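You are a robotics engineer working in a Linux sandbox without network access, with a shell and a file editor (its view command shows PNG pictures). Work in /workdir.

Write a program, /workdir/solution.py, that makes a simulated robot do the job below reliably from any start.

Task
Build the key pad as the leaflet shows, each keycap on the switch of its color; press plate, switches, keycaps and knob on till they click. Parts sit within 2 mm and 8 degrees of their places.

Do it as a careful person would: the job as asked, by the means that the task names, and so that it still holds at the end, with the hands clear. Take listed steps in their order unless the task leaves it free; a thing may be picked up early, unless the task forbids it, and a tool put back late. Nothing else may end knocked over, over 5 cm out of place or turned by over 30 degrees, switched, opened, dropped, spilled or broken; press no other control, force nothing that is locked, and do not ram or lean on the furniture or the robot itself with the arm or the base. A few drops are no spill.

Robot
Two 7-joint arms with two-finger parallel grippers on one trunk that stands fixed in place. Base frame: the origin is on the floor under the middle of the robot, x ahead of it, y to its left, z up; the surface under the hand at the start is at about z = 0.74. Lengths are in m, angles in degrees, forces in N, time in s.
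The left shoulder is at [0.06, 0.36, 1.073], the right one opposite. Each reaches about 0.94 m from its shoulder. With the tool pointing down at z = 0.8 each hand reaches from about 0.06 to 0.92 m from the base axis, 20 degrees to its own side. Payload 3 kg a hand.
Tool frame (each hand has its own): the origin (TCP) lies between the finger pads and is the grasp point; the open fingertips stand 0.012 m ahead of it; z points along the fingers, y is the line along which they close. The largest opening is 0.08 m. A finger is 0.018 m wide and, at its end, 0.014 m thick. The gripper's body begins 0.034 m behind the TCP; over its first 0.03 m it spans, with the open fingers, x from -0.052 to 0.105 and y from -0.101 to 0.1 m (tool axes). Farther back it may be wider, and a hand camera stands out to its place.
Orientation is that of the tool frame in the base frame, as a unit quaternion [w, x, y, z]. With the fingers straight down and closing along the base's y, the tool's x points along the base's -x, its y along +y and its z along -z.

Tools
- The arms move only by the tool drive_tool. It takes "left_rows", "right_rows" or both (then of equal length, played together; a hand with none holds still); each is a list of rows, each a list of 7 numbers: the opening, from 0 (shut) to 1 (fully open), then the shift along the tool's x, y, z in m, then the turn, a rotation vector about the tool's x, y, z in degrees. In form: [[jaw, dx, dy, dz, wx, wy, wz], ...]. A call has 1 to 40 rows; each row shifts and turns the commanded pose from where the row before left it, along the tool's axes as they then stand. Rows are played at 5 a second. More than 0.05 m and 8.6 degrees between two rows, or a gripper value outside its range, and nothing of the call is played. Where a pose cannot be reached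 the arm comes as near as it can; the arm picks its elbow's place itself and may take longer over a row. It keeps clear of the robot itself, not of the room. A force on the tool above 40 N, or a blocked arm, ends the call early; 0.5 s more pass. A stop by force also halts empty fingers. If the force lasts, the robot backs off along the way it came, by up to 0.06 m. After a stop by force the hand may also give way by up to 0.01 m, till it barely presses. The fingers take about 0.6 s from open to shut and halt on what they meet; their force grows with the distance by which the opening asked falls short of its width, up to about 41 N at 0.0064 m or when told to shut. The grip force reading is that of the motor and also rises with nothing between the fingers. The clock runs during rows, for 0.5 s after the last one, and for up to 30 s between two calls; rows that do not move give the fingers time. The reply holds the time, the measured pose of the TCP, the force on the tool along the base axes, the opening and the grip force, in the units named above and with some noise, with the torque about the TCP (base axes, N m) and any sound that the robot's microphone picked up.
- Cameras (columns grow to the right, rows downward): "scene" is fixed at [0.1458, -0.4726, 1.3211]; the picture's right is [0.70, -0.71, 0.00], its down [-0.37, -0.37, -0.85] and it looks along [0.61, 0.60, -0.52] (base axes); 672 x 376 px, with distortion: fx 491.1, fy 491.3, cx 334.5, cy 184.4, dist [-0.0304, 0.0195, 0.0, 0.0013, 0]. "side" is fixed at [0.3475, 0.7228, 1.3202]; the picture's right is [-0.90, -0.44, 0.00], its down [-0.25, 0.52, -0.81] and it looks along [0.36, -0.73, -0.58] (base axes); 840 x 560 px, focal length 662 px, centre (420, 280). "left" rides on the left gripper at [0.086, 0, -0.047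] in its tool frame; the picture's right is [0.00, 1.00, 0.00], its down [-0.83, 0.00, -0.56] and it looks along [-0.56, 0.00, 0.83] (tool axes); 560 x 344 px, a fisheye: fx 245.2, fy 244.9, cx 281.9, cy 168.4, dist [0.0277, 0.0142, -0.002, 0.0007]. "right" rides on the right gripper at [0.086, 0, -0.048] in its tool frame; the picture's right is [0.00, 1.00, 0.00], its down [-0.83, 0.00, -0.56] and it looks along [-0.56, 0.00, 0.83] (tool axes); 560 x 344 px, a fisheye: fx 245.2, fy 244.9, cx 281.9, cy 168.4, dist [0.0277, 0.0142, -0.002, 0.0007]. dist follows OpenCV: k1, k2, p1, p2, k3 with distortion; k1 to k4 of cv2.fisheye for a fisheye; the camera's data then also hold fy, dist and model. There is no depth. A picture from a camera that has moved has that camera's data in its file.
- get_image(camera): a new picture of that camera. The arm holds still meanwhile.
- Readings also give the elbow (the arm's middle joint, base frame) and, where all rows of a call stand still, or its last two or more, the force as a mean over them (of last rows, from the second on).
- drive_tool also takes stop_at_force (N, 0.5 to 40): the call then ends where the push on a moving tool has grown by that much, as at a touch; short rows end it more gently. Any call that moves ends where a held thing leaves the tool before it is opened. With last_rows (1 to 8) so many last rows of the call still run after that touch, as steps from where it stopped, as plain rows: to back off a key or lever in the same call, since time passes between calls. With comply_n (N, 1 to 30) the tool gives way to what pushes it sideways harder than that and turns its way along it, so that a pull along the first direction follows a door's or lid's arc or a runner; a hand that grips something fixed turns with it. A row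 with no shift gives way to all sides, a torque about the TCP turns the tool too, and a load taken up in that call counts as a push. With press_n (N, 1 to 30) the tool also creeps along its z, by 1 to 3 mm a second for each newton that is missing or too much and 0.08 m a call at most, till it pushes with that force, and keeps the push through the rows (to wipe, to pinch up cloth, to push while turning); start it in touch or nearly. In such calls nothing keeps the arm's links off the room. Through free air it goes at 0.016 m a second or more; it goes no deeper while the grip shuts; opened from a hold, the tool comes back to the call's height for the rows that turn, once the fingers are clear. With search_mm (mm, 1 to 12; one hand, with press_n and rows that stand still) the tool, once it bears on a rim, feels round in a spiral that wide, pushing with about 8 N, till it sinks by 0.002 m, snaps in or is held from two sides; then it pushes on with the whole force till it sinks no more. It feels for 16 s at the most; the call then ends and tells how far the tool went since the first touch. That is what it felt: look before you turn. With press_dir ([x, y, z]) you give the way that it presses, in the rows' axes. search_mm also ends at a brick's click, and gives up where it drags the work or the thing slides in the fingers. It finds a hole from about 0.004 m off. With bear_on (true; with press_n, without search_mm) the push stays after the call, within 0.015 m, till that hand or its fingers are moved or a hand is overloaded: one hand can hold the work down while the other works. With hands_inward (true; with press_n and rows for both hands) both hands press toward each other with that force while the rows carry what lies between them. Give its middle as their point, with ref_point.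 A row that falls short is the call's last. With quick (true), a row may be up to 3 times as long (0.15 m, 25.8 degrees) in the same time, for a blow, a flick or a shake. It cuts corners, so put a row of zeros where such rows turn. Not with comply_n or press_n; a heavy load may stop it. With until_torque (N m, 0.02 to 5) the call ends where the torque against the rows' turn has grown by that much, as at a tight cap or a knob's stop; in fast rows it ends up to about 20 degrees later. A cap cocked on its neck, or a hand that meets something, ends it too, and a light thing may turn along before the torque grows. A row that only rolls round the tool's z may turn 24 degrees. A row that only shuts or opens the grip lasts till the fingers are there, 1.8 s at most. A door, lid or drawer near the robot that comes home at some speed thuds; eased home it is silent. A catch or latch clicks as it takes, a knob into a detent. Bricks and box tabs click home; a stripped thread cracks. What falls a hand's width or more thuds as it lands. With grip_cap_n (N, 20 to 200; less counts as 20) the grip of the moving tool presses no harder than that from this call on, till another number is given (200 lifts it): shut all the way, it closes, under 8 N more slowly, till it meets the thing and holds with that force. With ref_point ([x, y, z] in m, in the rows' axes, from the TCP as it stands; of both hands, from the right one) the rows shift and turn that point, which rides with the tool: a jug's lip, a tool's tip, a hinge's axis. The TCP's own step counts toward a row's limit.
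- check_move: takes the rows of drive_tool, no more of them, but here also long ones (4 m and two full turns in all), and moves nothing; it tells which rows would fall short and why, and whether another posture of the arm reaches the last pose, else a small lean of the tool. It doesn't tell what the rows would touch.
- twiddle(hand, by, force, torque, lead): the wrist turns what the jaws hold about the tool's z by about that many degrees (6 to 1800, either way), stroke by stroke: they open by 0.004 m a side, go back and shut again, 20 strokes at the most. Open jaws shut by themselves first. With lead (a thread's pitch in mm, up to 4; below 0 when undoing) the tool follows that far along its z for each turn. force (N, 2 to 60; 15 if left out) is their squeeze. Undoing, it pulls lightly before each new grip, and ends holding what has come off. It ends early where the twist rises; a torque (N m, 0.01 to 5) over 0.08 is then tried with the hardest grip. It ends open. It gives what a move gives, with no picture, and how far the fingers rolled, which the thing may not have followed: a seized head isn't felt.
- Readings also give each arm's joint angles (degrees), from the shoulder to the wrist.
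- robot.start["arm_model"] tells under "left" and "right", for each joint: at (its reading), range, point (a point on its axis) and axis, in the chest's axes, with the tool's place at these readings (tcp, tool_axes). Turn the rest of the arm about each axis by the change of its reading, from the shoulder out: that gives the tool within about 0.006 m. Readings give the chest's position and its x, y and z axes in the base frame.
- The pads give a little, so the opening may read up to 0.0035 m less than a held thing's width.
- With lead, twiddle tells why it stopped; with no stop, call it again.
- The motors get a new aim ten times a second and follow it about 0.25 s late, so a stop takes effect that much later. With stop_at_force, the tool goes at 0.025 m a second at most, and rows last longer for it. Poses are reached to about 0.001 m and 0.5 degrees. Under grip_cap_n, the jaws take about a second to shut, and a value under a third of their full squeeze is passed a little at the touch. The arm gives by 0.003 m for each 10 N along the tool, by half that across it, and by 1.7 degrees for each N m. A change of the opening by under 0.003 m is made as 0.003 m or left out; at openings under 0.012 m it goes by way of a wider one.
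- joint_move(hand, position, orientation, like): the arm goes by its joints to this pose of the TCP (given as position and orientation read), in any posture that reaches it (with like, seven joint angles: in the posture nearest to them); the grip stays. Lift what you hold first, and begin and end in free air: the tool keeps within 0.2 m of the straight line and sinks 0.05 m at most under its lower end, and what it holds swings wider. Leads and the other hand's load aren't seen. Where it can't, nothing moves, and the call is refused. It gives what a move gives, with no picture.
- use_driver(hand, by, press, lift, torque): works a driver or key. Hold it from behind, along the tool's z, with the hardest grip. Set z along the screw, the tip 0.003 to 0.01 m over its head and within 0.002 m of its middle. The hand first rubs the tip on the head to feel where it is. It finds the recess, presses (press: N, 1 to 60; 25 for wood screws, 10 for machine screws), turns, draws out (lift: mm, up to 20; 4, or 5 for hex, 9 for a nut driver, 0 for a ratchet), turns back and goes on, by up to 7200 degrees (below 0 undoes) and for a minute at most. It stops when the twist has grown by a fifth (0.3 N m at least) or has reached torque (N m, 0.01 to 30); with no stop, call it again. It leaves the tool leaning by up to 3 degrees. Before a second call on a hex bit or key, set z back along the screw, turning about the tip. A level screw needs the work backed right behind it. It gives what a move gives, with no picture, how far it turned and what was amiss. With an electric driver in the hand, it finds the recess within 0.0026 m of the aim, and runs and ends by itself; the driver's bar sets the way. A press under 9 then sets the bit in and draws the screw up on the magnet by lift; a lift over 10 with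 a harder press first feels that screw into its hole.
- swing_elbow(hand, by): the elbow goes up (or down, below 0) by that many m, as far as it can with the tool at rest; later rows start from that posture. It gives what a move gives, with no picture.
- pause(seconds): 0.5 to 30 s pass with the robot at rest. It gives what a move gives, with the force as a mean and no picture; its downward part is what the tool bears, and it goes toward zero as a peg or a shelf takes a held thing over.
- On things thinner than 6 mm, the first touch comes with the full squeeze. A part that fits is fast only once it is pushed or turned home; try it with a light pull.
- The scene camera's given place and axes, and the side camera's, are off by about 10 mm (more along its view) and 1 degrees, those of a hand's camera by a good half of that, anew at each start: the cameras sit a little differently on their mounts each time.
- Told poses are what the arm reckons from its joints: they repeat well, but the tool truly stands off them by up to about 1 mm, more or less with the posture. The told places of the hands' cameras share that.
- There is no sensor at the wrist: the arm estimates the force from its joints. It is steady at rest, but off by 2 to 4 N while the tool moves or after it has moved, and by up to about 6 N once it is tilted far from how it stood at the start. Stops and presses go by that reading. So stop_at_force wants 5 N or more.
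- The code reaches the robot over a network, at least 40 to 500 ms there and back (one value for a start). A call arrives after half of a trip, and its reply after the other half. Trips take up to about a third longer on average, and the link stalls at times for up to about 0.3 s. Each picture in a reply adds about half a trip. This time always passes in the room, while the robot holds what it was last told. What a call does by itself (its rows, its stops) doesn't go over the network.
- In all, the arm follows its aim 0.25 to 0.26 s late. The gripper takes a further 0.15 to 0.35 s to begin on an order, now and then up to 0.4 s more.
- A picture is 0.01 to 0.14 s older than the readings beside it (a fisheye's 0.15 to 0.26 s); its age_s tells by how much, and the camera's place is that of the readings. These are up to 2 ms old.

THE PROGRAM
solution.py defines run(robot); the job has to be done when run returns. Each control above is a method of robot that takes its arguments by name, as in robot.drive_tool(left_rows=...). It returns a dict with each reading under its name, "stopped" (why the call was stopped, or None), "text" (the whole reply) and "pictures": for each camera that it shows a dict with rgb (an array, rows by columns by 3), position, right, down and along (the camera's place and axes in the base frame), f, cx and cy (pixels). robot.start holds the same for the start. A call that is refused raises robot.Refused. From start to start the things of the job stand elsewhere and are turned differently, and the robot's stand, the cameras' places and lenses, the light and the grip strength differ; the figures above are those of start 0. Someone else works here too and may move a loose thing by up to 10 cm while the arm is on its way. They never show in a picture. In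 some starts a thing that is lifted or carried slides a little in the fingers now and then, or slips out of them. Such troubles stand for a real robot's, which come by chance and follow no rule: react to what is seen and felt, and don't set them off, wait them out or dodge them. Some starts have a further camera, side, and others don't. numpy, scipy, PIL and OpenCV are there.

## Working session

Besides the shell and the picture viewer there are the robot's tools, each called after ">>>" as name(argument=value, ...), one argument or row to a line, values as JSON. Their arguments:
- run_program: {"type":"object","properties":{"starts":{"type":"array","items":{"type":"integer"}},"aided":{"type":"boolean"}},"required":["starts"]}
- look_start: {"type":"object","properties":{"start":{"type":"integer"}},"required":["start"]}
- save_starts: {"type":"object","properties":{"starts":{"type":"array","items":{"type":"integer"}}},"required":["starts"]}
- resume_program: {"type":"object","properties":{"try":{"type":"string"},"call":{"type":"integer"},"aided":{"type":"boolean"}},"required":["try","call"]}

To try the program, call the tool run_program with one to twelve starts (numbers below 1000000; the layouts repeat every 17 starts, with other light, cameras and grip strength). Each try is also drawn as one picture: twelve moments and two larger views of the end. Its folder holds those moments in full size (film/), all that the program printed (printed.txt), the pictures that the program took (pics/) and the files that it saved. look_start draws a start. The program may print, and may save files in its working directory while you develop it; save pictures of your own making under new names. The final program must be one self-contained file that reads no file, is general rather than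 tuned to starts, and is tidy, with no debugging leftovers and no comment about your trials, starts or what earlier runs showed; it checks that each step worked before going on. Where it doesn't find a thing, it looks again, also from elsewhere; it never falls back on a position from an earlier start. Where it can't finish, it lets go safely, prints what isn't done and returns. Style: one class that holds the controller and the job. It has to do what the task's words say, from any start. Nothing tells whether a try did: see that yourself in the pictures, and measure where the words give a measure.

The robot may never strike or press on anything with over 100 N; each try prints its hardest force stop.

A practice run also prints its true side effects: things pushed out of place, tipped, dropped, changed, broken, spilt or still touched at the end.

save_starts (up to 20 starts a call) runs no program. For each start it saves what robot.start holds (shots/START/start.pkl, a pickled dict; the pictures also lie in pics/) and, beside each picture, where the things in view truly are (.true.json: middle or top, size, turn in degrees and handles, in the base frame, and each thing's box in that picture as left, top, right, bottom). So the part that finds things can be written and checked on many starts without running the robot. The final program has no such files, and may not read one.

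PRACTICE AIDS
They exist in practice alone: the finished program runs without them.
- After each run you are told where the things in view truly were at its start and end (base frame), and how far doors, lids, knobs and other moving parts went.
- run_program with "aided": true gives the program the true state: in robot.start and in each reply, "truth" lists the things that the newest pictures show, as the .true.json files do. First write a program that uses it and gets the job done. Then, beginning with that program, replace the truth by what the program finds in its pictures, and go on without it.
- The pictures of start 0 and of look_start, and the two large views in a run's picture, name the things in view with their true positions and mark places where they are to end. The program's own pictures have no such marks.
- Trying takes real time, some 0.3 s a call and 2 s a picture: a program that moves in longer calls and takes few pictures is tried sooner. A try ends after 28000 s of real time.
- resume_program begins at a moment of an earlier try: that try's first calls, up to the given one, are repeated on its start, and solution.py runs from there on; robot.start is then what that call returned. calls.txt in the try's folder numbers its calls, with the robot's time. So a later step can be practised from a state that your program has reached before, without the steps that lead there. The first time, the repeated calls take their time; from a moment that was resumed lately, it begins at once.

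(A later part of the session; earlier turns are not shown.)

```bash
cd /workdir; cat dev/logged.py; cat dev/x20.py; cat dev/tr.sh; cat dev/feel.py; cat dev/mkres.py; cat dev/tl.py; cat dev/t_scan.py; cat dev/t_plan2.py; cat dev/ed.py; ls runs | tail -30
```

```text
import pickle,time,traceback,functools
np.set_printoptions(suppress=True,linewidth=170,precision=2)
def tbody(t):
    n=t['name'];p=np.array(t['centre'],float);R=rot('z',t['yaw'])
    if n=='switch plate': p[2]=t['foot_top_z'][1];return body('plate',p,R)
    if n=='pad circuit board': p[2]-=.0098;return body('board',p,R)
    p[2]=t['foot_top_z'][0]
    if n=='pad base': return body('base',p,R)
    if n=='volume knob': return body('knob',p,R)
    return body(n.split()[1],p,R,n.split()[0])
def show(b,tag=''): print('  ',tag,b.name,b.p*1e3,'yaw %.1f tilt %.1f score %.2f'%(yaw_of(b.R),tilt_of(b.R),b.score),flush=True)
class Spy:
    def __init__(s,robot,owner): s.r=robot;s.o=owner;s.start=robot.start;s.Refused=robot.Refused;s.n=0
    def __getattr__(s,k):
        def f(**kw):
            r=getattr(s.r,k)(**kw);s.n+=1;s.o.note(r);return r
        return f
class Logged(KeyPadBuilder):
    def __init__(s,robot):
        s.log=[];s.truth={};s.tag='';s.lines=[];s.depth=0;super().__init__(Spy(robot,s));s.note(robot.start)
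    def note(s,r):
        for t in r.get('truth',[]) or []: s.truth[tbody(t).name]=t
    def say(s,*a):
        s.lines.append('%4d %4d %5.0f '%(s.robot.n,len(s.log),s.readings['t'])+'  '*s.depth+' '.join(map(str,a)))
    def state(s): return pickle.loads(pickle.dumps(dict(things=s.things,held=s.arm.held,pad=s.pad,colours=s.colours,todo=s.todo,arms={a.name:(a.mount,a.level,a.jaw) for a in s.arms},builder=s.builder.name,arm=s.arm.name,readings={k:v for k,v in s.readings.items() if k!='pictures'})))
    def look(s):
        r=s.call('get_image',camera=s.arm.name);pic=r['pictures'][s.arm.name]
        s.log.append(dict(tag=s.tag,picture=pic,tool=s.tool(),width=s.width(),mount=s.arm.mount.copy(),truth=dict(s.truth),t=s.readings['t'],call=s.robot.n,**s.state()))
        return s.hand_view(pic)
    def play(s,poses,rest,**kw):
        try: return super().play(poses,rest,**kw)
        finally:
            r=s.readings;h=[l[:40] for l in r['text'].splitlines() if l.startswith('heard')]
            s.say('.',s.arm.name[0],len(poses),s.tool().p*1e3,'F',s.force().round(1),'w%.1f'%(s.width()*1e3),h or '',(r['stopped'] or '')[:60])
    def call(s,control,**kw):
        r=super().call(control,**kw)
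        if control not in('drive_tool','get_image'): s.say('*',control,kw.get('hand'),np.array(s.readings[s.arm.name+'_joint angles']).round(),'->',np.array(r[s.arm.name+'_joint angles']).round(),(np.array(r[s.arm.name+'_position'])-s.tool().p)*1e3)
        return r
    def attempt(s,step,*a):
        import io,contextlib
        with contextlib.redirect_stdout(io.StringIO()) as o: r=super().attempt(step,*a)
        o=o.getvalue()
        if step!=s.recover:
            s.same=s.same+1 if o and o==s.last else 0;s.last=o
        if o and not s.same: print(s.robot.n,o.replace('Trouble: the ','').strip())
        if s.same>5: raise KeyError('repeats')
        return r
    same=0;last=''
    def save(s):
        for k in range(0,max(len(s.log),1),40): pickle.dump(dict(log=s.log[k:k+40],mounts={a.name:a.mount for a in s.arms}),open('log%02d.pkl'%(k//40),'wb'))
        open('trace.txt','w').write('\n'.join(s.lines)+'\n')
def brief(x):
    if isinstance(x,Record) and hasattr(x,'kind'): return '<%s %s y%.1f t%.1f s%.2f>'%(x.name,x.p*1e3,yaw_of(x.R),tilt_of(x.R),x.score)
    if isinstance(x,Record) and hasattr(x,'span'): return '<grip %s sq%d c%.1f o%.1f %s y%.0f l%.0f>'%(x.arm.name,x.square,x.cost,x.span*1e3,x.pose.p*1e3,yaw_and_lean(x.pose.R)[0],180-tilt_of(x.pose.R))
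    if isinstance(x,Record): return getattr(x,'name','<>')
    if isinstance(x,(list,tuple)): return '['+', '.join(map(brief,x))+']'
    if callable(x): return 'f'
    if isinstance(x,float): return '%.4g'%x
    if isinstance(x,np.ndarray): return str(x*1e3)
    return str(x)
def traced(name):
    f=getattr(KeyPadBuilder,name)
    def g(s,*a,**k):
        quiet=name in('plan_grip','plan_drop','track','match','check_hold','scan','is_seated','plan_drag')
        if not quiet: s.say('>',name,brief(a));s.tag=name
        s.depth+=1;t0=time.process_time()
        try: r=f(s,*a,**k)
        except Exception as e: s.depth-=1;s.say('!',name,repr(e));raise
        s.depth-=1;extra=''
        if name in('track','locate','calibrate'): extra=brief(s.things[a[0]])
        if name=='calibrate': extra+=' mount %s %s'%(s.arm.mount[:3]*1e3,np.degrees(s.arm.mount[3:]))
        if name=='scan': extra=''.join('\n'+' '*24+brief(s.things[n])+(' true %s t%d'%((tbody(s.truth[n]).p-s.things[n].p)*1e3,s.truth[n]['tilt']) if n in s.truth else '') for n in r)
        if name in('pick','check_hold'):
            h=s.arm.held;extra=brief(h)
            if name=='check_hold' and h.name in s.truth: extra+=' true %s t%d'%((tbody(s.truth[h.name]).p-s.tool().p)@s.tool().R*1e3,s.truth[h.name]['tilt'])
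        if quiet or extra or r is not None: s.say('<',name,a[0] if quiet and a and isinstance(a[0],str) else '',brief(r) if name not in('scan','locate','calibrate','inspect') else '',extra,'(%.1fs)'%(time.process_time()-t0))
        return r
    return g
for _n in 'survey match track locate calibrate read_leaflet scan inspect hunt plan_grip plan_drop pick take set_down push press feel_in check_hold line_up insert is_seated drag plan_drag move_base make_room finish recover review'.split():
    if hasattr(KeyPadBuilder,_n): setattr(Logged,_n,traced(_n))
def run(robot):
    s=Logged(robot)
    try: s.build();s.leave()
    except KeyError as e: print('ABORT',e) if 'repeats' in str(e) else traceback.print_exc(limit=-3)
    except Exception: traceback.print_exc(limit=-3)
    finally: s.save();print('calls',s.robot.n,'pictures',len(s.log),'t',s.readings['t'],'todo',s.todo[:1])
#!/bin/bash
# tr.sh run [from-call] [lines] [m]  (m: with motion lines)
f=/workdir/runs/$1/trace.txt
awk -v a=${2:-0} '{ if ($1 ~ /^[0-9]+$/) on=($1>=a); if (on) print }' $f | if [ -z "$4" ]; then grep -v ' \. [lr] '; else cat; fi | grep -v '< plan_grip' | sed -E 's/ +/ /g' | cut -c1-190 | head -${3:-40}
import re,sys
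def nums(s): return [float(x) for x in re.findall(r'-?\d+\.?\d*',s)]
pat=sys.argv[1]
for run in sys.argv[2:]:
    L=open(f'/workdir/runs/{run}/trace.txt').read().split('\n');name='';hold=''
    for i,l in enumerate(L):
        if '< pick' in l: name=re.search(r'<([a-z ]+) \[',l[l.index('< pick')+3:]).group(1);w=L[i-1].split(' w')[-1].strip()
        if '< check_hold' in l:
            v=re.findall(r'\[([-\d. ]+)\]',l);hold='seen %s true-held %s'%(re.search(r', ([\d.]+)\]',l).group(1)[:4] if re.search(r', ([\d.]+)\]',l) else '',[round(a-b,1) for a,b in zip(nums(v[-1]),nums(v[-2]))])
        if '> feel_in' in l and re.search(pat,name):
            z=nums(l[l.index('<tool'):])[2];zs=[];j=i+1
            while ' . ' in L[j][14:] and len(L[j])-len(L[j][15:].lstrip())>len(l)-len(l[15:].lstrip()):
                if 'stopped' in L[j] or 'snap' in L[j]: zs.append('%.1f'%(nums(L[j][L[j].index('['):])[2]-z)+'*'*('snap' in L[j]))
                last=nums(L[j][L[j].index('['):])[2]-z;j+=1
            print(run[4:],l[:4],name,w,hold,' '.join(zs[:4]),'end %.1f'%last,'FAIL' if '!' in L[j] else '')
"""mkres.py run picture-index|c<call> script.py : builds solution.py that restores the logged state; prints the call to resume from"""
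import sys,pickle,base64,subprocess,zlib
run,k,script=sys.argv[1:4]
import glob
L=[e for f in sorted(glob.glob(f'/workdir/runs/{run}/log*.pkl')) for e in pickle.load(open(f,'rb'))['log']]
e=[x for x in L if x['call']<=int(k[1:])][-1] if k[0]=='c' else L[int(k)]
st={a:e.get(a) for a in 'things held pad colours todo arms builder arm'.split()}
open('/workdir/v/state.py','w').write('''
STATE=%r
def restore(robot):
    import base64,zlib
    e=pickle.loads(zlib.decompress(base64.b64decode(STATE)));s=Logged(robot)
    s.things=e['things'];s.pad=e['pad'];s.colours=e['colours'];s.todo=e['todo']
    for a in s.arms:
        a.mount[:],a.level,a.jaw=e['arms'][a.name]
        if a.name==e['builder']: s.builder=a
        else: s.helper=a
    for a in s.arms:
        s.arm=a;s.look()
    s.arm=[a for a in s.arms if a.name==e['arm']][0];s.arm.held=e['held']
    return s
def run(robot):
    s=restore(robot)
    try: script(s)
    except Exception: traceback.print_exc(limit=-3)
    finally: s.save();print('calls',s.robot.n,'todo',s.todo[:2])
'''%base64.b64encode(zlib.compress(pickle.dumps(st))).decode())
subprocess.run(['/workdir/mk.sh','/workdir/v/state.py',script]);print('call',e['call'],'t',e['t'],e['tag'])
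"""dev helpers: load the sources, draw overlays"""
import sys,pickle,glob,json,time
sys.path.insert(0,'/workdir/dev')
from mont import mont
open('/workdir/v/all.py','w').write(''.join(open(_f).read() for _f in sorted(glob.glob('/workdir/src/[a-y]_*.py'))));exec(compile(''.join(open(_f).read() for _f in sorted(glob.glob('/workdir/src/[a-y]_*.py'))),'/workdir/v/all.py','exec'))
np.set_printoptions(suppress=True,linewidth=170,precision=3)
def logview(e,mount=None):
    tag,h,r=e[:3];v=make_view(r['pictures'][h])
    if mount is not None:set_mount(v,mount)
    if h+'_position' in r:
        q=r[h+'_orientation'];v.tool=body('tool',r[h+'_position'],Rotation.from_quat([q[1],q[2],q[3],q[0]]).as_matrix())
        v.blocks=blinds(v.tool,r[h+'_gripper_width'])
    return v
def overlay(v,things,k=4,size=None,reach=1.5,gamma=.7):
    things=things if isinstance(things,list) else [things]
    im=cv2.resize((255*v.rgb**gamma).astype(np.uint8),None,fx=k,fy=k,interpolation=cv2.INTER_CUBIC)
    for t in things:
        P,n,q,w=observe(t,v,reach);uv=project(v,P@t.R.T+t.p)
        for a,b,c,m in zip(uv,q,w,n):
            good=abs((a-b)@m)<.8 and c>.2
            cv2.circle(im,tuple(np.round((a+.5)*k-.5).astype(int).tolist()),1,(0,255,255) if good else (255,0,255),-1)
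    if size:
        u=(project(v,things[0].p+things[0].R@UP*.007)*k).astype(int);s=int(size*k//2)
        im=np.pad(im,((s,s),(s,s),(0,0)));u=np.clip(u,0,[im.shape[1]-2*s,im.shape[0]-2*s]);im=im[u[1]:u[1]+2*s,u[0]:u[0]+2*s]
    return np.ascontiguousarray(im)
def tbody(t):
    n=t['name'];p=np.array(t['centre'],float);R=rot('z',t['yaw'])
    if n=='switch plate': p[2]=t['foot_top_z'][1];return body('plate',p,R)
    if n=='pad circuit board': p[2]-=.0098;return body('board',p,R)
    p[2]=t['foot_top_z'][0]
    if n=='pad base': return body('base',p,R)
    if n=='volume knob': return body('knob',p,R)
    return body(n.split()[1],p,R,n.split()[0])
M3=np.array([-4.899e-3,-1.869e-3,5.58e-3,*np.radians([-0.304,0.303,-0.637])])
def rect(v,c,size,cell,z,g=.7):
    n=(np.array(size)/cell).astype(int);X,Y=np.meshgrid(c[0]+(np.arange(n[0])-n[0]/2)*cell,c[1]-(np.arange(n[1])-n[1]/2)*cell)
    uv=project(v,np.dstack([X,Y,X*0+z]));return (255*np.clip(sample(v.rgb,uv),0,1)**g*in_picture(v,uv)[...,None]).astype(np.uint8)
def truths(files):
    T={}
    for f in files:
        for t in json.load(open(f))['things']: T[t['name']]=t
    return T
def start(i):
    s=pickle.load(open(f'/workdir/shots/{i}/start.pkl','rb'));V={}
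    for c,p in s['pictures'].items():
        V[c]=logview(('',c,s)) if c in('left','right') else make_view(p)
    return s,V,truths(glob.glob(f'/workdir/shots/{i}/pics/*.true.json'))
def load(run,part=slice(None)):
    Ds=[pickle.load(open(f,'rb')) for f in sorted(glob.glob(f'/workdir/runs/{run}/log*.pkl'))];D=Ds[0];V=[]
    for e in [e for d in Ds for e in d['log']][part]:
        v=make_view(e['picture']);set_mount(v,D['mounts'][e['arm']]);v.tool=e['tool'];v.blocks=blinds(v.tool,e['width'])+(boxes_of(placed(e['held'],v.tool)) if e['held'] else []);v.e=e;v.tag=e['tag'];V.append(v)
    return V
def u8(v): return (v.rgb*255).astype(np.uint8)
RGB=dict(red=(255,0,0),yellow=(200,180,0),blue=(0,80,255),green=(0,150,0),orange=(255,130,0),purple=(150,0,200),k=(0,0,0),gray=(130,130,130),cyan=(0,220,220))
class Plot:
    def __init__(s,n=380,lim=1):
        s.n=n;s.lim=lim;s.im=np.full((n,n,3),235,np.uint8)
        for r in(.25,.5,.75,1):cv2.circle(s.im,(n//2,n//2),int(r*n/2/lim),(200,200,200))
        for a in range(0,360,30):cv2.line(s.im,(n//2,n//2),(int(n/2*(1+np.cos(np.radians(a)))),int(n/2*(1+np.sin(np.radians(a))))),(200,200,200))
    def scatter(s,x,y,c,**k):
        for a,b in zip(x,y):cv2.circle(s.im,(int(s.n/2*(1+a/s.lim)),int(s.n/2*(1-b/s.lim))),1,RGB[c],-1)
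def grid(ims,cols,name):
    h=max(i.shape[0] for i in ims);w=max(i.shape[1] for i in ims);rows=-(-len(ims)//cols);o=np.zeros((rows*h,cols*w,3),np.uint8)
    for k,i in enumerate(ims):o[k//cols*h:k//cols*h+i.shape[0],k%cols*w:k%cols*w+i.shape[1]]=i if i.ndim==3 else i[...,None]
    cv2.imwrite('/workdir/v/'+name+'.png',o[...,::-1])
from t_plan2 import *
def setup(run,a,b):
    V=load(run,slice(a,b));s,e=state(run,b-1);return s,V,e
def crop(v,p,k=4,size=90,things=()):
    im=overlay(v,list(things) or [body('tray',[9,9,9])],k);u=(project(v,p)*k).astype(int);h=size*k//2
    im=np.pad(im,((h,h),(h,h),(0,0)));u=np.clip(u,0,[im.shape[1]-2*h,im.shape[0]-2*h]);return im[u[1]:u[1]+2*h,u[0]:u[0]+2*h]
def show(b): return b and '%s %s y%.0f t%.0f s%.2f c%.2f'%(b.name,(b.p*1e3).round(1),yaw_of(b.R),tilt_of(b.R),b.score,getattr(b,'cover',0))
if __name__=='__main__':
    run,a,b,name=sys.argv[1],int(sys.argv[2]),int(sys.argv[3]),sys.argv[4]
    s,V,e=setup(run,a,b);T=tbody(e['truth'][name]);print('true',show(T),e['truth'][name]['tilt'],'old',show(s.things.get(name)))
    fixed=s.others(*[n for n,t in s.things.items() if t.kind in HEART])
    p=identify(T.colour,heart(T),V,fixed);print('at truth',show(p))
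    print('seeds',[(q*1e3).round() for q in s.seeds(V,heart(T),.055,fixed)[T.colour]])
    print(s.scan(V,heart(T),.055))
    grid([crop(v,heart(T),things=[p or T]) for v in V],4,'f')
from fake import *
def state(run,k=-1):
    i=int(run.split('start')[1]);L=[e for f in sorted(glob.glob(f'/workdir/runs/{run}/log*.pkl')) for e in pickle.load(open(f,'rb'))['log']];e=L[k]
    r=Fake(i%17);s=KeyPadBuilder(r);s.things=e['things'];s.pad=e['pad'];s.colours=e['colours'];s.todo=e['todo']
    for a in s.arms:
        a.mount[:],a.level,a.jaw=e['arms'][a.name]
        if a.name==e['builder']: s.builder=a
        else: s.helper=a
    s.arm=[a for a in s.arms if a.name==e['arm']][0];s.arm.held=e['held'];s.readings=dict(e['readings']);return s,e
def put(s,pose,w):
    q=Rotation.from_matrix(pose.R).as_quat();n=s.arm.name
    s.readings[n+'_position']=pose.p;s.readings[n+'_orientation']=[q[3],*q[:3]];s.readings[n+'_gripper_width']=w
if __name__=='__main__':
  for run in sys.argv[1:]:
    s,e=state(run);t0=time.time();out=[]
    for n,t in e['truth'].items():
        if n not in s.things and n in s.todo: b=tbody(t);b.score=1;s.things[n]=b
    if not s.can_work_on(s.things['base'],STRETCH+.006):
        s.arm=s.builder;around=s.obstacles('base','table');p=s.plan_drag('base',lambda b:s.can_work_on(b,STRETCH-.01) and clearance(boxes_of(b),around)>.01);out.append('BASE %s'%(p and p[1]*1e3))
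        if p: s.things['base'].p+=p[1]
    for n in list(s.todo):
        o=n[:2]+n.split()[-1][0]+':'
        if n not in s.things: out.append(o+'?');s.things[n]=body(n.split()[-1],[0,0,0],colour=n.split()[0]);s.note_fitted(n);continue
        for step in range(4):
            g=s.plan_grip(n,s.arms)
            if not g: o+='--';break
            o+='%s%.0f'%('Q' if g.square else 'B' if g.arm is s.builder else 'H',g.cost)
            if g.square: break
            s.arm=g.arm;s.arm.held=gripped(s.things.pop(n),g.pose,g.middle);put(s,raised(g.pose,.024),g.width-.0015);t1=time.time()
            try: pose=s.plan_drop();s.things[n]=placed(s.arm.held,pose);o+='(%.0f,%.0f,%.0f%s)'%(*s.things[n].p*1e3-[0,0,740],' %.0fs'%(time.time()-t1) if time.time()-t1>3 else '')
            except RuntimeError: o+='!NOPLACE';s.things[n]=placed(s.arm.held,g.pose);break
            finally: s.arm.held=None
        if ':Q' not in o or g.cost>8: out.append(o)
        s.note_fitted(n)
    print(run[4:],' '.join(out),'%.0fs'%(time.time()-t0),flush=True)
def sub(f,a,b):
    f={'a':'src/a_geom.py','b':'src/b_search.py','c':'src/c_parts.py','d':'src/d_space.py','e':'src/e_move.py','f':'src/f_look.py','g':'src/g_grasp.py','h':'src/h_job.py','L':'dev/logged.py'}.get(f,f)
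    f='/workdir/'+f;s=open(f).read();assert s.count(a)==1,(f,a,s.count(a));open(f,'w').write(s.replace(a,b))
def between(f,a,b,new):
    f={'a':'src/a_geom.py','b':'src/b_search.py','c':'src/c_parts.py','d':'src/d_space.py','e':'src/e_move.py','f':'src/f_look.py','g':'src/g_grasp.py','h':'src/h_job.py','L':'dev/logged.py'}.get(f,f)
    f='/workdir/'+f;s=open(f).read();i=s.index(a);j=s.index(b,i+1) if b else len(s);open(f,'w').write(s[:i]+new+s[j:])
033_start1
033_start11
033_start2
033_start6
033_start8
033_start9
034_start2
034_start4
034_start8
035_start0
035_start1
035_start10
035_start12
035_start13
035_start14
035_start16
035_start3
035_start5
035_start7
035_start8
035_start9
036_start0
037_start0
037_start1
037_start10
037_start12
037_start14
037_start3
037_start5
037_start9
```

```bash
cd /workdir; python3 dev/feel.py 'keycap' 037_start0 037_start5 037_start14 037_start9 037_start12 | cut -c1-170
```

```text
start0  524 red keycap 16.8 seen 0.72 true-held [-1.4, -0.6, 0.2]  end 2.2 
start0  570 yellow keycap 16.8 seen 0.78 true-held [0.2, 0.3, -0.2] 2.8 end 1.9 
start0  624 blue keycap 16.8 seen 0.72 true-held [0.1, 0.4, -0.1] 1.7 end 1.7 
start0  656 green keycap 16.8 seen 0.66 true-held [-1.7, 2.0, 1.8] 3.7 3.4 2.5 end 2.5 
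start0  679 green keycap 16.8 seen 0.70 true-held [1.1, 1.5, 0.8] 2.9 end 2.6 
start0  743 orange keycap 16.8 seen 0.64 true-held [-1.1, 1.4, 1.5] 3.8 3.4 3.3 3.3 end 3.2 FAIL
start0  758 orange keycap 16.8 seen 0.72 true-held [-0.8, 1.7, 1.8] 3.7 3.5 3.5 3.5 end 3.5 FAIL
start0  794 orange keycap 16.8 seen 0.74 true-held [-0.5, 1.7, 1.9] 3.2 3.1 3.3 end 1.9 
start0  866 purple keycap 16.8 seen 0.64 true-held [-1.2, 1.8, 1.4] 3.5 2.8 end 2.6 
start5  485 red keycap 16.8 seen 0.85 true-held [0.1, 0.1, 0.1] 2.5 end 2.5 
start5  530 yellow keycap 16.8 seen 0.82 true-held [0.6, 0.4, 0.1] 2.0 end 2.0 
start5  560 blue keycap 16.8 seen 0.70 true-held [1.6, -0.2, 0.3] 2.6 2.5 end 2.5 
start5  613 green keycap 16.8 seen 0.75 true-held [0.0, -1.6, 1.2] 3.6 end 2.5 
start5  673 orange keycap 16.8 seen 0.83 true-held [1.1, -1.5, 0.9] 3.2 end 3.0 
start5  739 purple keycap 16.8 seen 0.54 true-held [0.4, -1.6, 0.8] 3.5 2.9 end 2.1 
start14  627 red keycap 16.8 seen 0.69 true-held [1.1, -0.1, 0.6] 2.0 end 2.0 
start14  751 yellow keycap 16.8 seen 0.85 true-held [0.2, -0.5, -0.2] 1.3 end 1.3 
start14  777 blue keycap 16.8 seen 0.74 true-held [0.8, -0.0, 0.6] 1.9 end 1.9 
start14  805 green keycap 17.2 seen 0.75 true-held [-0.3, -1.9, 1.7] 2.9 2.8 2.8 2.8 end 2.8 
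start14  854 orange keycap 16.8 seen 0.86 true-held [0.2, -1.8, 2.3] 2.9 2.9 2.9 end 2.4 
start14  901 purple keycap 16.8 seen 0.82 true-held [-0.5, -1.7, 1.6] 3.0 2.9 end 2.0 
start9  606 red keycap 16.9 seen 0.74 true-held [-0.5, 0.6, 0.2] 2.0 end 2.0 
start9  664 yellow keycap 16.9 seen 0.69 true-held [-0.2, 0.0, 1.9] 2.8 end 2.7 
start9  717 blue keycap 16.9 seen 0.77 true-held [-0.7, -0.2, 0.4]  end 1.9 
start9  769 green keycap 16.9 seen 0.62 true-held [-0.6, 2.2, 1.9] 3.3 2.9 2.9 end 2.7 
start9  839 green keycap 16.9 seen 0.77 true-held [-0.7, 1.4, 1.5] 3.4 3.3 3.2 end 3.2 FAIL
start9  854 green keycap 16.9 seen 0.72 true-held [0.3, 1.6, 1.9] 3.7 3.7 3.7 3.6 end 3.6 FAIL
start9  894 green keycap 16.9 seen 0.83 true-held [0.3, 1.9, 1.1] 3.6 3.3 3.3 3.5 end 3.5 FAIL
start9  910 green keycap 16.9 seen 0.67 true-held [-0.1, 1.3, 2.4] 4.2 3.8 3.7 3.3 end 3.4 FAIL
start9  948 green keycap 16.9 seen 0.78 true-held [0.1, 1.7, 1.9] 3.6 3.5 3.5 3.5 end 3.3 FAIL
start9  963 green keycap 16.9 seen 0.72 true-held [-0.2, 1.6, 2.5] 4.0 3.8 3.8 3.8 end 3.7 FAIL
start9 1003 green keycap 16.9 seen 0.75 true-held [0.3, 1.5, 2.2] 3.3 3.1 3.2 3.1 end 3.1 FAIL
start9 1020 green keycap 16.9 seen 0.79 true-held [0.8, 1.5, 1.2] 3.4 3.2 3.2 3.2 end 2.9 FAIL
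start9 1059 green keycap 16.9 seen 0.82 true-held [-0.0, -1.5, 1.8] 3.8 3.6 3.6 3.5 end 3.5 FAIL
start9 1076 green keycap 16.9 seen 0.85 true-held [0.3, -1.5, 1.9] 3.5 3.4 3.4 3.6 end 3.6 FAIL
start12  438 red keycap 16.8 seen 0.78 true-held [0.2, -0.9, -0.6]  end 2.0 
start12  493 yellow keycap 16.8 seen 0.75 true-held [0.3, -0.7, 0.2] 2.4 end 2.4 
start12  547 blue keycap 16.8 seen 0.75 true-held [0.1, -0.7, -0.5] 2.0 end 2.0 
start12  610 green keycap 16.8 seen 0.81 true-held [1.0, 0.3, 1.2] 3.7 3.6 3.6 3.6 end 3.7 FAIL
start12  627 green keycap 16.8 seen 0.81 true-held [0.6, 0.4, 2.0] 4.2 4.0 3.9 3.7 end 3.5 FAIL
start12  665 green keycap 16.8 seen 0.86 true-held [-0.2, 1.1, 1.2] 3.7 3.5 3.5 3.5 end 3.5 FAIL
start12  680 green keycap 16.8 seen 0.86 true-held [0.3, 0.5, 1.7] 4.1 3.9 3.8 3.6 end 3.4 FAIL
start12  715 green keycap 16.8 seen 0.78 true-held [0.5, 0.8, 1.3] 3.5 3.4 3.4 3.4 end 3.6 FAIL
start12  730 green keycap 16.8 seen 0.75 true-held [-0.1, 0.5, 1.9] 3.4 3.1 3.2 3.4 end 3.3 FAIL
start12  767 green keycap 16.8 seen 0.8 true-held [-0.2, -0.1, 2.1] 4.0 3.8 3.8 3.9 end 3.8 FAIL
start12  782 green keycap 16.8 seen 0.78 true-held [-0.5, 0.9, 2.2] 4.2 4.0 3.9 3.9 end 3.9 FAIL
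start12  818 green keycap 16.8 seen 0.83 true-held [-0.1, 0.5, 1.6] 3.8 3.7 3.7 3.9 end 3.8 FAIL
start12  833 green keycap 16.8 seen 0.81 true-held [-0.1, 0.0, 1.6] 3.7 3.5 3.5 3.5 end 3.1 FAIL
start12  871 green keycap 16.8 seen 0.78 true-held [-0.1, 0.2, 1.3] 3.7 3.6 3.6 3.8 end 3.8 FAIL
start12  887 green keycap 16.8 seen 0.78 true-held [0.1, 0.7, 1.5] 3.7 3.6 3.5 end 3.5 FAIL
start12  924 green keycap 16.8 seen 0.78 true-held [0.6, 1.1, 1.9] 4.3 4.0 4.0 4.2 end 4.0 FAIL
start12  940 green keycap 16.8 seen 0.81 true-held [0.3, 0.3, 1.9] 4.4 4.2 4.1 4.1 end 4.0 FAIL
```

```bash
cd /workdir; python3 dev/feel.py 'switch|knob' 037_start0 037_start5 037_start14 037_start9 037_start12 037_start1 037_start10 037_start3 | cut -c1-170
```

```text
start0  142 red switch 12.6 seen 0.92 true-held [-1.0, -0.5, -0.2] 1.7 end 1.7 
start0  175 yellow switch 12.6 seen 1 true-held [-1.9, -0.1, -0.6] 1.0 end 1.0 
start0  242 blue switch 12.6 seen 0.83 true-held [0.1, -0.1, 0.3]  end 2.8 
start0  275 green switch 12.6 seen 0.92 true-held [-0.0, -0.2, -0.6] 4.7 end 1.1 
start0  314 orange switch 12.6 seen 0.92 true-held [-0.1, -0.3, 0.2] 2.5 end 2.5 
start0  383 purple switch 12.6 seen 0.78 true-held [-1.2, -0.2, 0.1] 6.0 2.5 end 2.5 
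start0  914 knob 19.8 seen 0.92 true-held [0.0, 0.0, 0.5] 12.8 12.5 11.9 11.6 end 10.5 
start5  177 red switch 12.5 seen 1 true-held [0.1, -0.3, -0.8] 1.9 end 1.9 
start5  206 yellow switch 12.5 seen 0.78 true-held [0.6, -0.3, 0.5] 2.5 end 2.5 
start5  273 blue switch 12.5 seen 0.91 true-held [1.3, 0.5, 0.6] 6.5 2.8 end 2.8 
start5  326 green switch 12.5 seen 1 true-held [0.5, -0.1, -0.3] 2.6 end 2.6 
start5  375 orange switch 12.5 seen 1 true-held [1.3, 0.8, 0.1] 2.5 end 2.5 
start5  425 purple switch 12.5 seen 1 true-held [0.7, 0.5, 0.2] 2.6 end 2.6 
start5  809 knob 19.8 seen 0.80 true-held [0.7, 0.0, -0.1]  end 7.8 
start14  122 red switch 12.9 seen 0.84 true-held [-0.8, -0.4, 0.2] 5.1 1.6 end 1.6 
start14  155 yellow switch 12.5 seen 0.91 true-held [0.2, -0.1, 0.5] 2.0 end 2.0 
start14  201 blue switch 12.9 seen 0.85 true-held [0.2, -0.4, -0.1]  end 1.9 
start14  229 green switch 12.9 seen 0.92 true-held [-0.5, -0.6, 0.1]  end 1.8 
start14  348 orange switch 12.9 seen 0.8 true-held [1.4, -0.6, 0.0]  end 2.0 
start14  597 purple switch 12.5 seen 0.91 true-held [0.5, -0.1, 0.0]  end 2.1 
start14  943 knob 19.9 seen 0.83 true-held [0.2, -0.7, 0.5]  end 11.3 
start9  142 red switch 12.6 seen 0.91 true-held [-0.1, -0.2, 0.5]  end 2.7 
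start9  192 yellow switch 12.6 seen 1 true-held [0.5, 0.6, 0.2] 5.3 end 1.7 
start9  243 blue switch 12.6 seen 1 true-held [-1.1, -0.3, 0.1] 2.2 end 2.2 
start9  287 green switch 12.6 seen 0.78 true-held [0.2, -0.2, 0.1] 2.1 end 2.1 
start9  385 orange switch 12.6 seen 0.73 true-held [-0.7, -0.2, 2.9] 5.0 5.0 5.0 5.0 end 4.8 FAIL
start9  400 orange switch 12.6 seen 0.76 true-held [-0.7, 0.6, 3.3] 5.0 5.0 5.0 5.0 end 4.8 FAIL
start9  441 orange switch 12.6 seen 0.86 true-held [0.6, -0.4, 2.1] 3.8 3.8 3.8 3.8 end 3.8 FAIL
start9  456 orange switch 12.6 seen 0.82 true-held [0.5, -0.4, 2.2] 3.5 3.6 3.5 3.5 end 3.5 FAIL
start9  498 orange switch 12.6 seen 1 true-held [0.8, -0.2, -0.1] 5.4 5.4 5.4 5.4 end 1.9 
start9  578 purple switch 12.6 seen 1 true-held [-0.3, 0.5, 0.6] 1.7 end 1.7 
start12  150 red switch 12.6 seen 0.91 true-held [-0.0, -1.2, -0.1] 5.6 2.0 end 2.0 
start12  206 yellow switch 12.6 seen 0.92 true-held [0.4, -0.8, 0.1]  end 2.4 
start12  253 blue switch 12.6 seen 1 true-held [-1.3, -0.3, 0.3] 2.9 end 2.9 
start12  301 green switch 12.6 seen 0.92 true-held [-0.5, -0.1, -0.6]  end 2.3 
start12  332 orange switch 12.6 seen 0.92 true-held [-0.7, -0.5, -0.0] 2.5 end 2.5 
start12  384 purple switch 12.6 seen 0.84 true-held [0.5, -1.1, -0.4] 2.2 end 2.2 
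start1  129 red switch 12.5 seen 0.84 true-held [-0.1, -0.3, -1.2]  end 1.9 
start1  216 yellow switch 12.5 seen 0.89 true-held [-0.3, 0.6, 0.0]  end 2.4 
start1  270 blue switch 12.5 seen 0.83 true-held [-0.8, 0.2, 1.7] 3.3 end 3.3 FAIL
start1  288 blue switch 12.5 seen 0.83 true-held [-0.5, 0.1, 1.3]  end 3.4 FAIL
start1  324 blue switch 12.5 seen 0.83 true-held [-0.8, 0.4, -0.1] 2.5 end 2.5 
start1  404 green switch 12.5 seen 0.91 true-held [-0.5, 0.0, 0.6] 4.3 2.5 end 2.5 
start1  471 orange switch 12.5 seen 0.92 true-held [-0.3, 0.7, -0.3]  end 2.6 
start10  147 red switch 12.7 seen 0.89 true-held [-0.1, 0.3, 0.9] 2.8 end 2.8 
start10  201 yellow switch 12.7 seen 0.73 true-held [0.0, 1.1, 0.8] 6.2 5.3 end 2.9 
start10  256 blue switch 12.7 seen 0.85 true-held [-0.4, 0.1, 1.5] 5.6 3.6 3.5 3.6 end 3.2 FAIL
start10  272 blue switch 12.7 seen 0.91 true-held [-0.0, 0.2, 1.2] 5.5 end 2.8 
start10  355 green switch 12.7 seen 0.85 true-held [-0.4, 0.3, 0.7] 3.0 3.0 3.0 2.9 end 2.9 
start10  419 orange switch 12.7 seen 0.8 true-held [0.3, 0.5, 1.5] 6.4 5.4 2.8 end 2.8 
start10  566 purple switch 12.7 seen 1 true-held [0.5, 0.4, 1.3] 6.6 5.0 3.2 3.1 end 3.1 FAIL
start10  582 purple switch 12.7 seen 0.83 true-held [0.8, 0.6, 1.1] 5.9 5.3 3.2 3.1 end 3.1 FAIL
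start10  616 purple switch 12.7 seen 0.84 true-held [-0.8, 1.1, 1.2] 3.1 3.0 3.0 2.9 end 2.8 
start3  190 red switch 12.5 seen 0.78 true-held [0.5, 0.1, 0.8]  end 2.4 
start3  216 yellow switch 14.3 seen 0.75 true-held [0.4, -0.3, 3.8] 5.1 5.1 5.1 5.4 end 5.3 FAIL
start3  231 yellow switch 14.3 seen 0.83 true-held [1.0, -0.1, 3.9] 5.0 5.0 5.0 5.3 end 5.2 FAIL
start3  265 yellow switch 12.5 seen 0.86 true-held [-0.0, -0.1, 0.5]  end 0.8 
start3 1347 blue switch 12.5 seen 1 true-held [0.3, -0.2, 0.2]  end 0.3 
```

```bash
cd /workdir; dev/tr.sh 037_start0 912 45 m; echo; dev/tr.sh 037_start5 775 50 m
```

```text
 912 148 1971 * swing_elbow left [ 6. 32. 22. 110. -18. 40. -115.] -> [ 23. 30. 3. 111. -3. 39. -125.] [ 0. -0.4 0.2]
 913 148 1974 . l 4 [621.1 84.1 822.1] F [-0.6 -1.1 2.3] w19.8 
 914 149 1974 < check_hold [<knob [ 1.05 -0.04 19.12] y150.3 t175.5 s0.00>, 0.92] <knob [-0.22 -0.01 18.6 ] y150.2 t179.8 s0.00> true [-0.21 0.03 19.1 ] t0 (0.1s)
 914 149 1974 < track plate True <plate [661.94 103.93 763.68] y-153.4 t0.2 s0.87> (0.1s)
 914 149 1974 < line_up <tool [621.04 83.37 786.38] y26.8 t179.9 s0.00> (0.2s)
 914 149 1974 > feel_in [<tool [621.04 83.37 786.38] y26.8 t179.9 s0.00>, <>, False]
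 915 149 1977 . l 5 [621.4 83.5 801. ] F [-0.8 0.2 2.5] w19.8 
 916 149 1979 . l 4 [621.5 83.4 799.2] F [ 0.7 -0.3 2. ] w19.8 stopped in row 4 (left hand): the force on the tool changed 
 917 149 1982 . l 11 [620.3 82.4 798.8] F [-1.3 -2.9 3.9] w19.8 
 918 149 1983 . l 3 [620.3 82.6 798.9] F [-0.1 -0.7 2.6] w19.8 stopped in row 3 (left hand): the force on the tool changed 
 919 149 1986 . l 11 [620.8 82.5 799. ] F [-2.1 -0.8 4. ] w19.8 
 920 149 1988 . l 3 [621.3 83.2 798.3] F [-0.2 0.1 1.3] w19.8 stopped in row 4 (left hand): the force on the tool changed 
 921 149 1992 . l 19 [621.6 83.1 798. ] F [-2.3 -1.3 3.2] w19.8 
 922 149 1994 . l 3 [621.5 83.2 798. ] F [-2.1 -0.7 1.4] w19.8 stopped in row 4 (left hand): the force on the tool changed 
 923 149 1999 . l 19 [622.1 82.5 797.7] F [ 1. -3.4 2.7] w19.8 
 924 149 2000 . l 2 [622. 82.5 797.7] F [ 0.2 -2.9 9.2] w19.8 
 925 149 2003 . l 11 [621.9 81.8 796.9] F [-0.9 -4. 5. ] w19.8 
 926 149 2005 . l 2 [621.7 81.9 796.9] F [-3.4 -2.6 11.1] w19.8 stopped in row 4 (left hand): the force on the tool changed 
 926 149 2005 > push [<tool [621.04 83.37 786.38] y26.8 t179.9 s0.00>]
 927 149 2006 . l 0 [621.8 81.8 796.9] F [-1.8 -1. 3.2] w19.8 
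 928 149 2007 . l 1 [621.8 81.7 796.8] F [-3.2 -0.3 7. ] w19.8 
 929 149 2008 . l 1 [621.9 81.6 796.8] F [-5.1 0.9 11.3] w19.8 
 930 149 2010 . l 1 [621.4 81.6 794.7] F [-1.7 -0.9 11.7] w19.8 
 931 149 2011 . l 1 [621.4 81.6 794.7] F [-2.1 0. 15.5] w19.8 
 932 149 2012 . l 1 [621.4 81.6 794.6] F [-3.9 0.9 19.6] w19.8 
 933 149 2014 . l 1 [621.4 81.5 794.6] F [-4.1 2.8 23.5] w19.8 
 934 149 2015 . l 1 [621.4 81.5 794.6] F [-1.7 0.6 25.8] w19.8 
 935 149 2016 . l 1 [621.4 81.5 794.5] F [-3.5 1.6 29.9] w19.8 
 936 149 2018 . l 1 [621.3 81.5 794.4] F [-4.7 -0.2 33.3] w19.8 
 937 149 2019 . l 1 [621.3 81.5 794.3] F [-4.1 1.3 35.1] w19.8 
 938 149 2020 . l 1 [621.3 81.5 794.2] F [-0.5 -1.6 35.3] w19.8 
 939 149 2021 . l 1 [621. 81.5 793.9] F [-0.6 -1.6 35.1] w19.8 
 940 149 2023 . l 1 [621. 81.5 793.8] F [-1.4 -1.2 37.3] w19.8 
 941 149 2024 . l 1 [621. 81.5 793.7] F [-2.2 -0.8 39.4] w19.8 
 942 149 2025 . l 1 [620.9 81.4 793.6] F [-3.1 -0.4 41.4] w19.8 
 943 149 2026 . l 1 [621.1 81.8 791.7] F [-2.1 -1.2 2. ] w20.1 stopped in row 2 (left hand): the force on the tool passed i
 943 149 2026 < push False (0.1s)
 944 149 2028 . l 0 [621.5 81.5 792.7] F [ 0.4 -0.6 1.8] w26.1 
 945 149 2030 . l 5 [622. 80.8 820.7] F [-1.3 -0.1 1.5] w26.1 
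 945 149 2030 > take [knob]
 945 149 2030 > inspect [knob, -123.5]
 946 149 2033 . l 5 [556.1 65.8 831.2] F [ 0.3 -1.4 1.6] w36.0 
 948 150 2035 . l 4 [640.1 38.5 832.1] F [-1.2 0.2 1.2] w36.0 
 949 151 2035 < track right tray True <tray [690.25 -93.86 739.39] y0.2 t0.1 s1.00> (0.0s)
 949 151 2035 < scan (1.5s)

 775 131 1594 . r 2 [656.5 210.4 764.8] F [-2.2 0.5 -1.3] w29.0 
 776 131 1596 . r 0 [656.5 210.3 764.7] F [-2.2 0.6 -1.4] w20.0 
 777 131 1598 . r 5 [656.9 209.9 788.6] F [-2.4 1. -0.8] w20.0 
 778 131 1599 . r 0 [656.9 209.9 788.4] F [-2.4 1. -0.8] w19.5 
 778 131 1599 < pick None <knob [ 3.17 -0.01 20.91] y-104.3 t158.0 s0.00> (0.1s)
 778 131 1599 > set_down []
 778 131 1599 < plan_drop <tool [635.03 129.2 763.87] y-101.3 t158.0 s0.00> (0.8s)
 779 131 1604 . r 12 [635. 129. 774.4] F [-0.7 -0.2 -0.4] w19.5 
 780 131 1606 . r 6 [635. 128.8 764.4] F [-1.1 1. 2.7] w19.5 
 781 131 1608 . r 0 [635. 128.7 763.7] F [-1.4 0.7 0.6] w30.5 
 782 131 1610 . r 5 [634.6 128.8 791. ] F [-0.8 0.7 -0.4] w30.5 
 782 131 1610 > take [knob]
 782 131 1610 > inspect [knob, 79]
 783 131 1612 . r 4 [651.7 141.3 802.3] F [-1. 0.2 -1. ] w35.5 
 785 132 1614 . r 3 [601.9 166.4 802.5] F [-1.5 -0.2 0. ] w35.5 
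 786 133 1614 < track left tray True <tray [656.92 147.07 738.48] y-0.8 t0.1 s1.00> (0.0s)
 786 133 1614 < scan 
 <knob [634.69 133.79 742.83] y64.1 t0.0 s0.68> true [ 1.31 -0.79 1.17] t0 (0.2s)
 786 133 1614 < inspect (0.3s)
 786 133 1614 < is_seated knob False (0.0s)
 786 133 1614 > pick [knob, <grip right sq1 c0.6 o28.8 [634.69 133.79 761.13] y79 l0>, [<>, <>]]
 787 133 1617 . r 3 [634.9 133.5 792.4] F [-1.1 -0.1 0.2] w28.5 
 789 134 1619 . r 4 [634.9 133.8 773.4] F [-1.8 -1. -0.2] w28.5 
 790 134 1622 . r 11 [635.5 133.9 756.3] F [-1.3 -0.4 5.2] w28.5 
 791 134 1624 . r 2 [633.8 133.7 756.5] F [-1.1 0.4 0.8] w28.5 stopped in row 3 (right hand): the force on the tool passed 
 791 134 1624 ! pick RuntimeError('the hand has met something on its way')
 791 134 1624 ! take RuntimeError('the hand has met something on its way')
 791 134 1624 > recover []
 792 134 1626 . r 5 [634.5 133.8 781.3] F [-1.5 0.1 -0.9] w28.5 
 792 134 1626 > take [knob]
 792 134 1626 > inspect [knob, 94.11]
 793 134 1628 . r 3 [638.4 153.6 802.5] F [-1.6 -1.2 0.6] w35.5 
 795 135 1630 . r 3 [592.8 156.1 802.3] F [-1.4 -0.3 -0.5] w35.5 
 796 136 1630 < track left tray True <tray [656.89 147.32 738.44] y-0.8 t0.2 s0.96> (0.0s)
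 796 136 1630 < scan 
 <knob [634.9 133.9 742.9] y74.1 t0.0 s0.71> true [ 1.1 -0.9 1.1] t0 (0.2s)
 796 136 1630 < inspect (0.3s)
 796 136 1630 < is_seated knob False (0.0s)
 796 136 1630 > pick [knob, <grip right sq1 c0.7 o28.8 [634.9 133.9 761.2] y104 l0>, [<>, <>]]
 797 136 1633 . r 3 [635.1 134. 793.1] F [-1.4 -0.2 -0.2] w28.5 
 799 137 1635 . r 5 [635.3 134.6 773.1] F [-1.8 -0.8 -0.5] w28.5 
 800 137 1636 . r 1 [635.7 133.2 773.5] F [-1.8 -0.9 0.3] w28.5 
 801 137 1638 . r 1 [634.2 134.1 773.3] F [-2. -1.4 0.1] w28.5 
 802 137 1641 . r 11 [635. 135. 756.4] F [-1.5 -0.3 0.6] w28.8 stopped in row 12 (right hand): the force on the tool change
 803 137 1642 . r 3 [635. 134.9 756.4] F [-1. -0.2 0.5] w28.5 stopped in row 4 (right hand): the force on the tool changed
 804 137 1644 . r 2 [635.4 133.5 762.4] F [-0.8 -0.2 -0.5] w28.5 
 805 137 1646 . r 0 [635.4 133.6 762.4] F [-0.8 -0.2 -0.5] w20.0 
 806 137 1648 . r 5 [635.4 133.5 786.3] F [-0.7 -0.3 -0.5] w20.0 
 807 137 1650 . r 0 [635.4 133.5 786.2] F [-0.7 -0.2 -0.4] w19.8 
 807 137 1650 < pick None <knob [-0.33 0.03 18.3 ] y-149.7 t179.8 s0.00> (0.1s)
```

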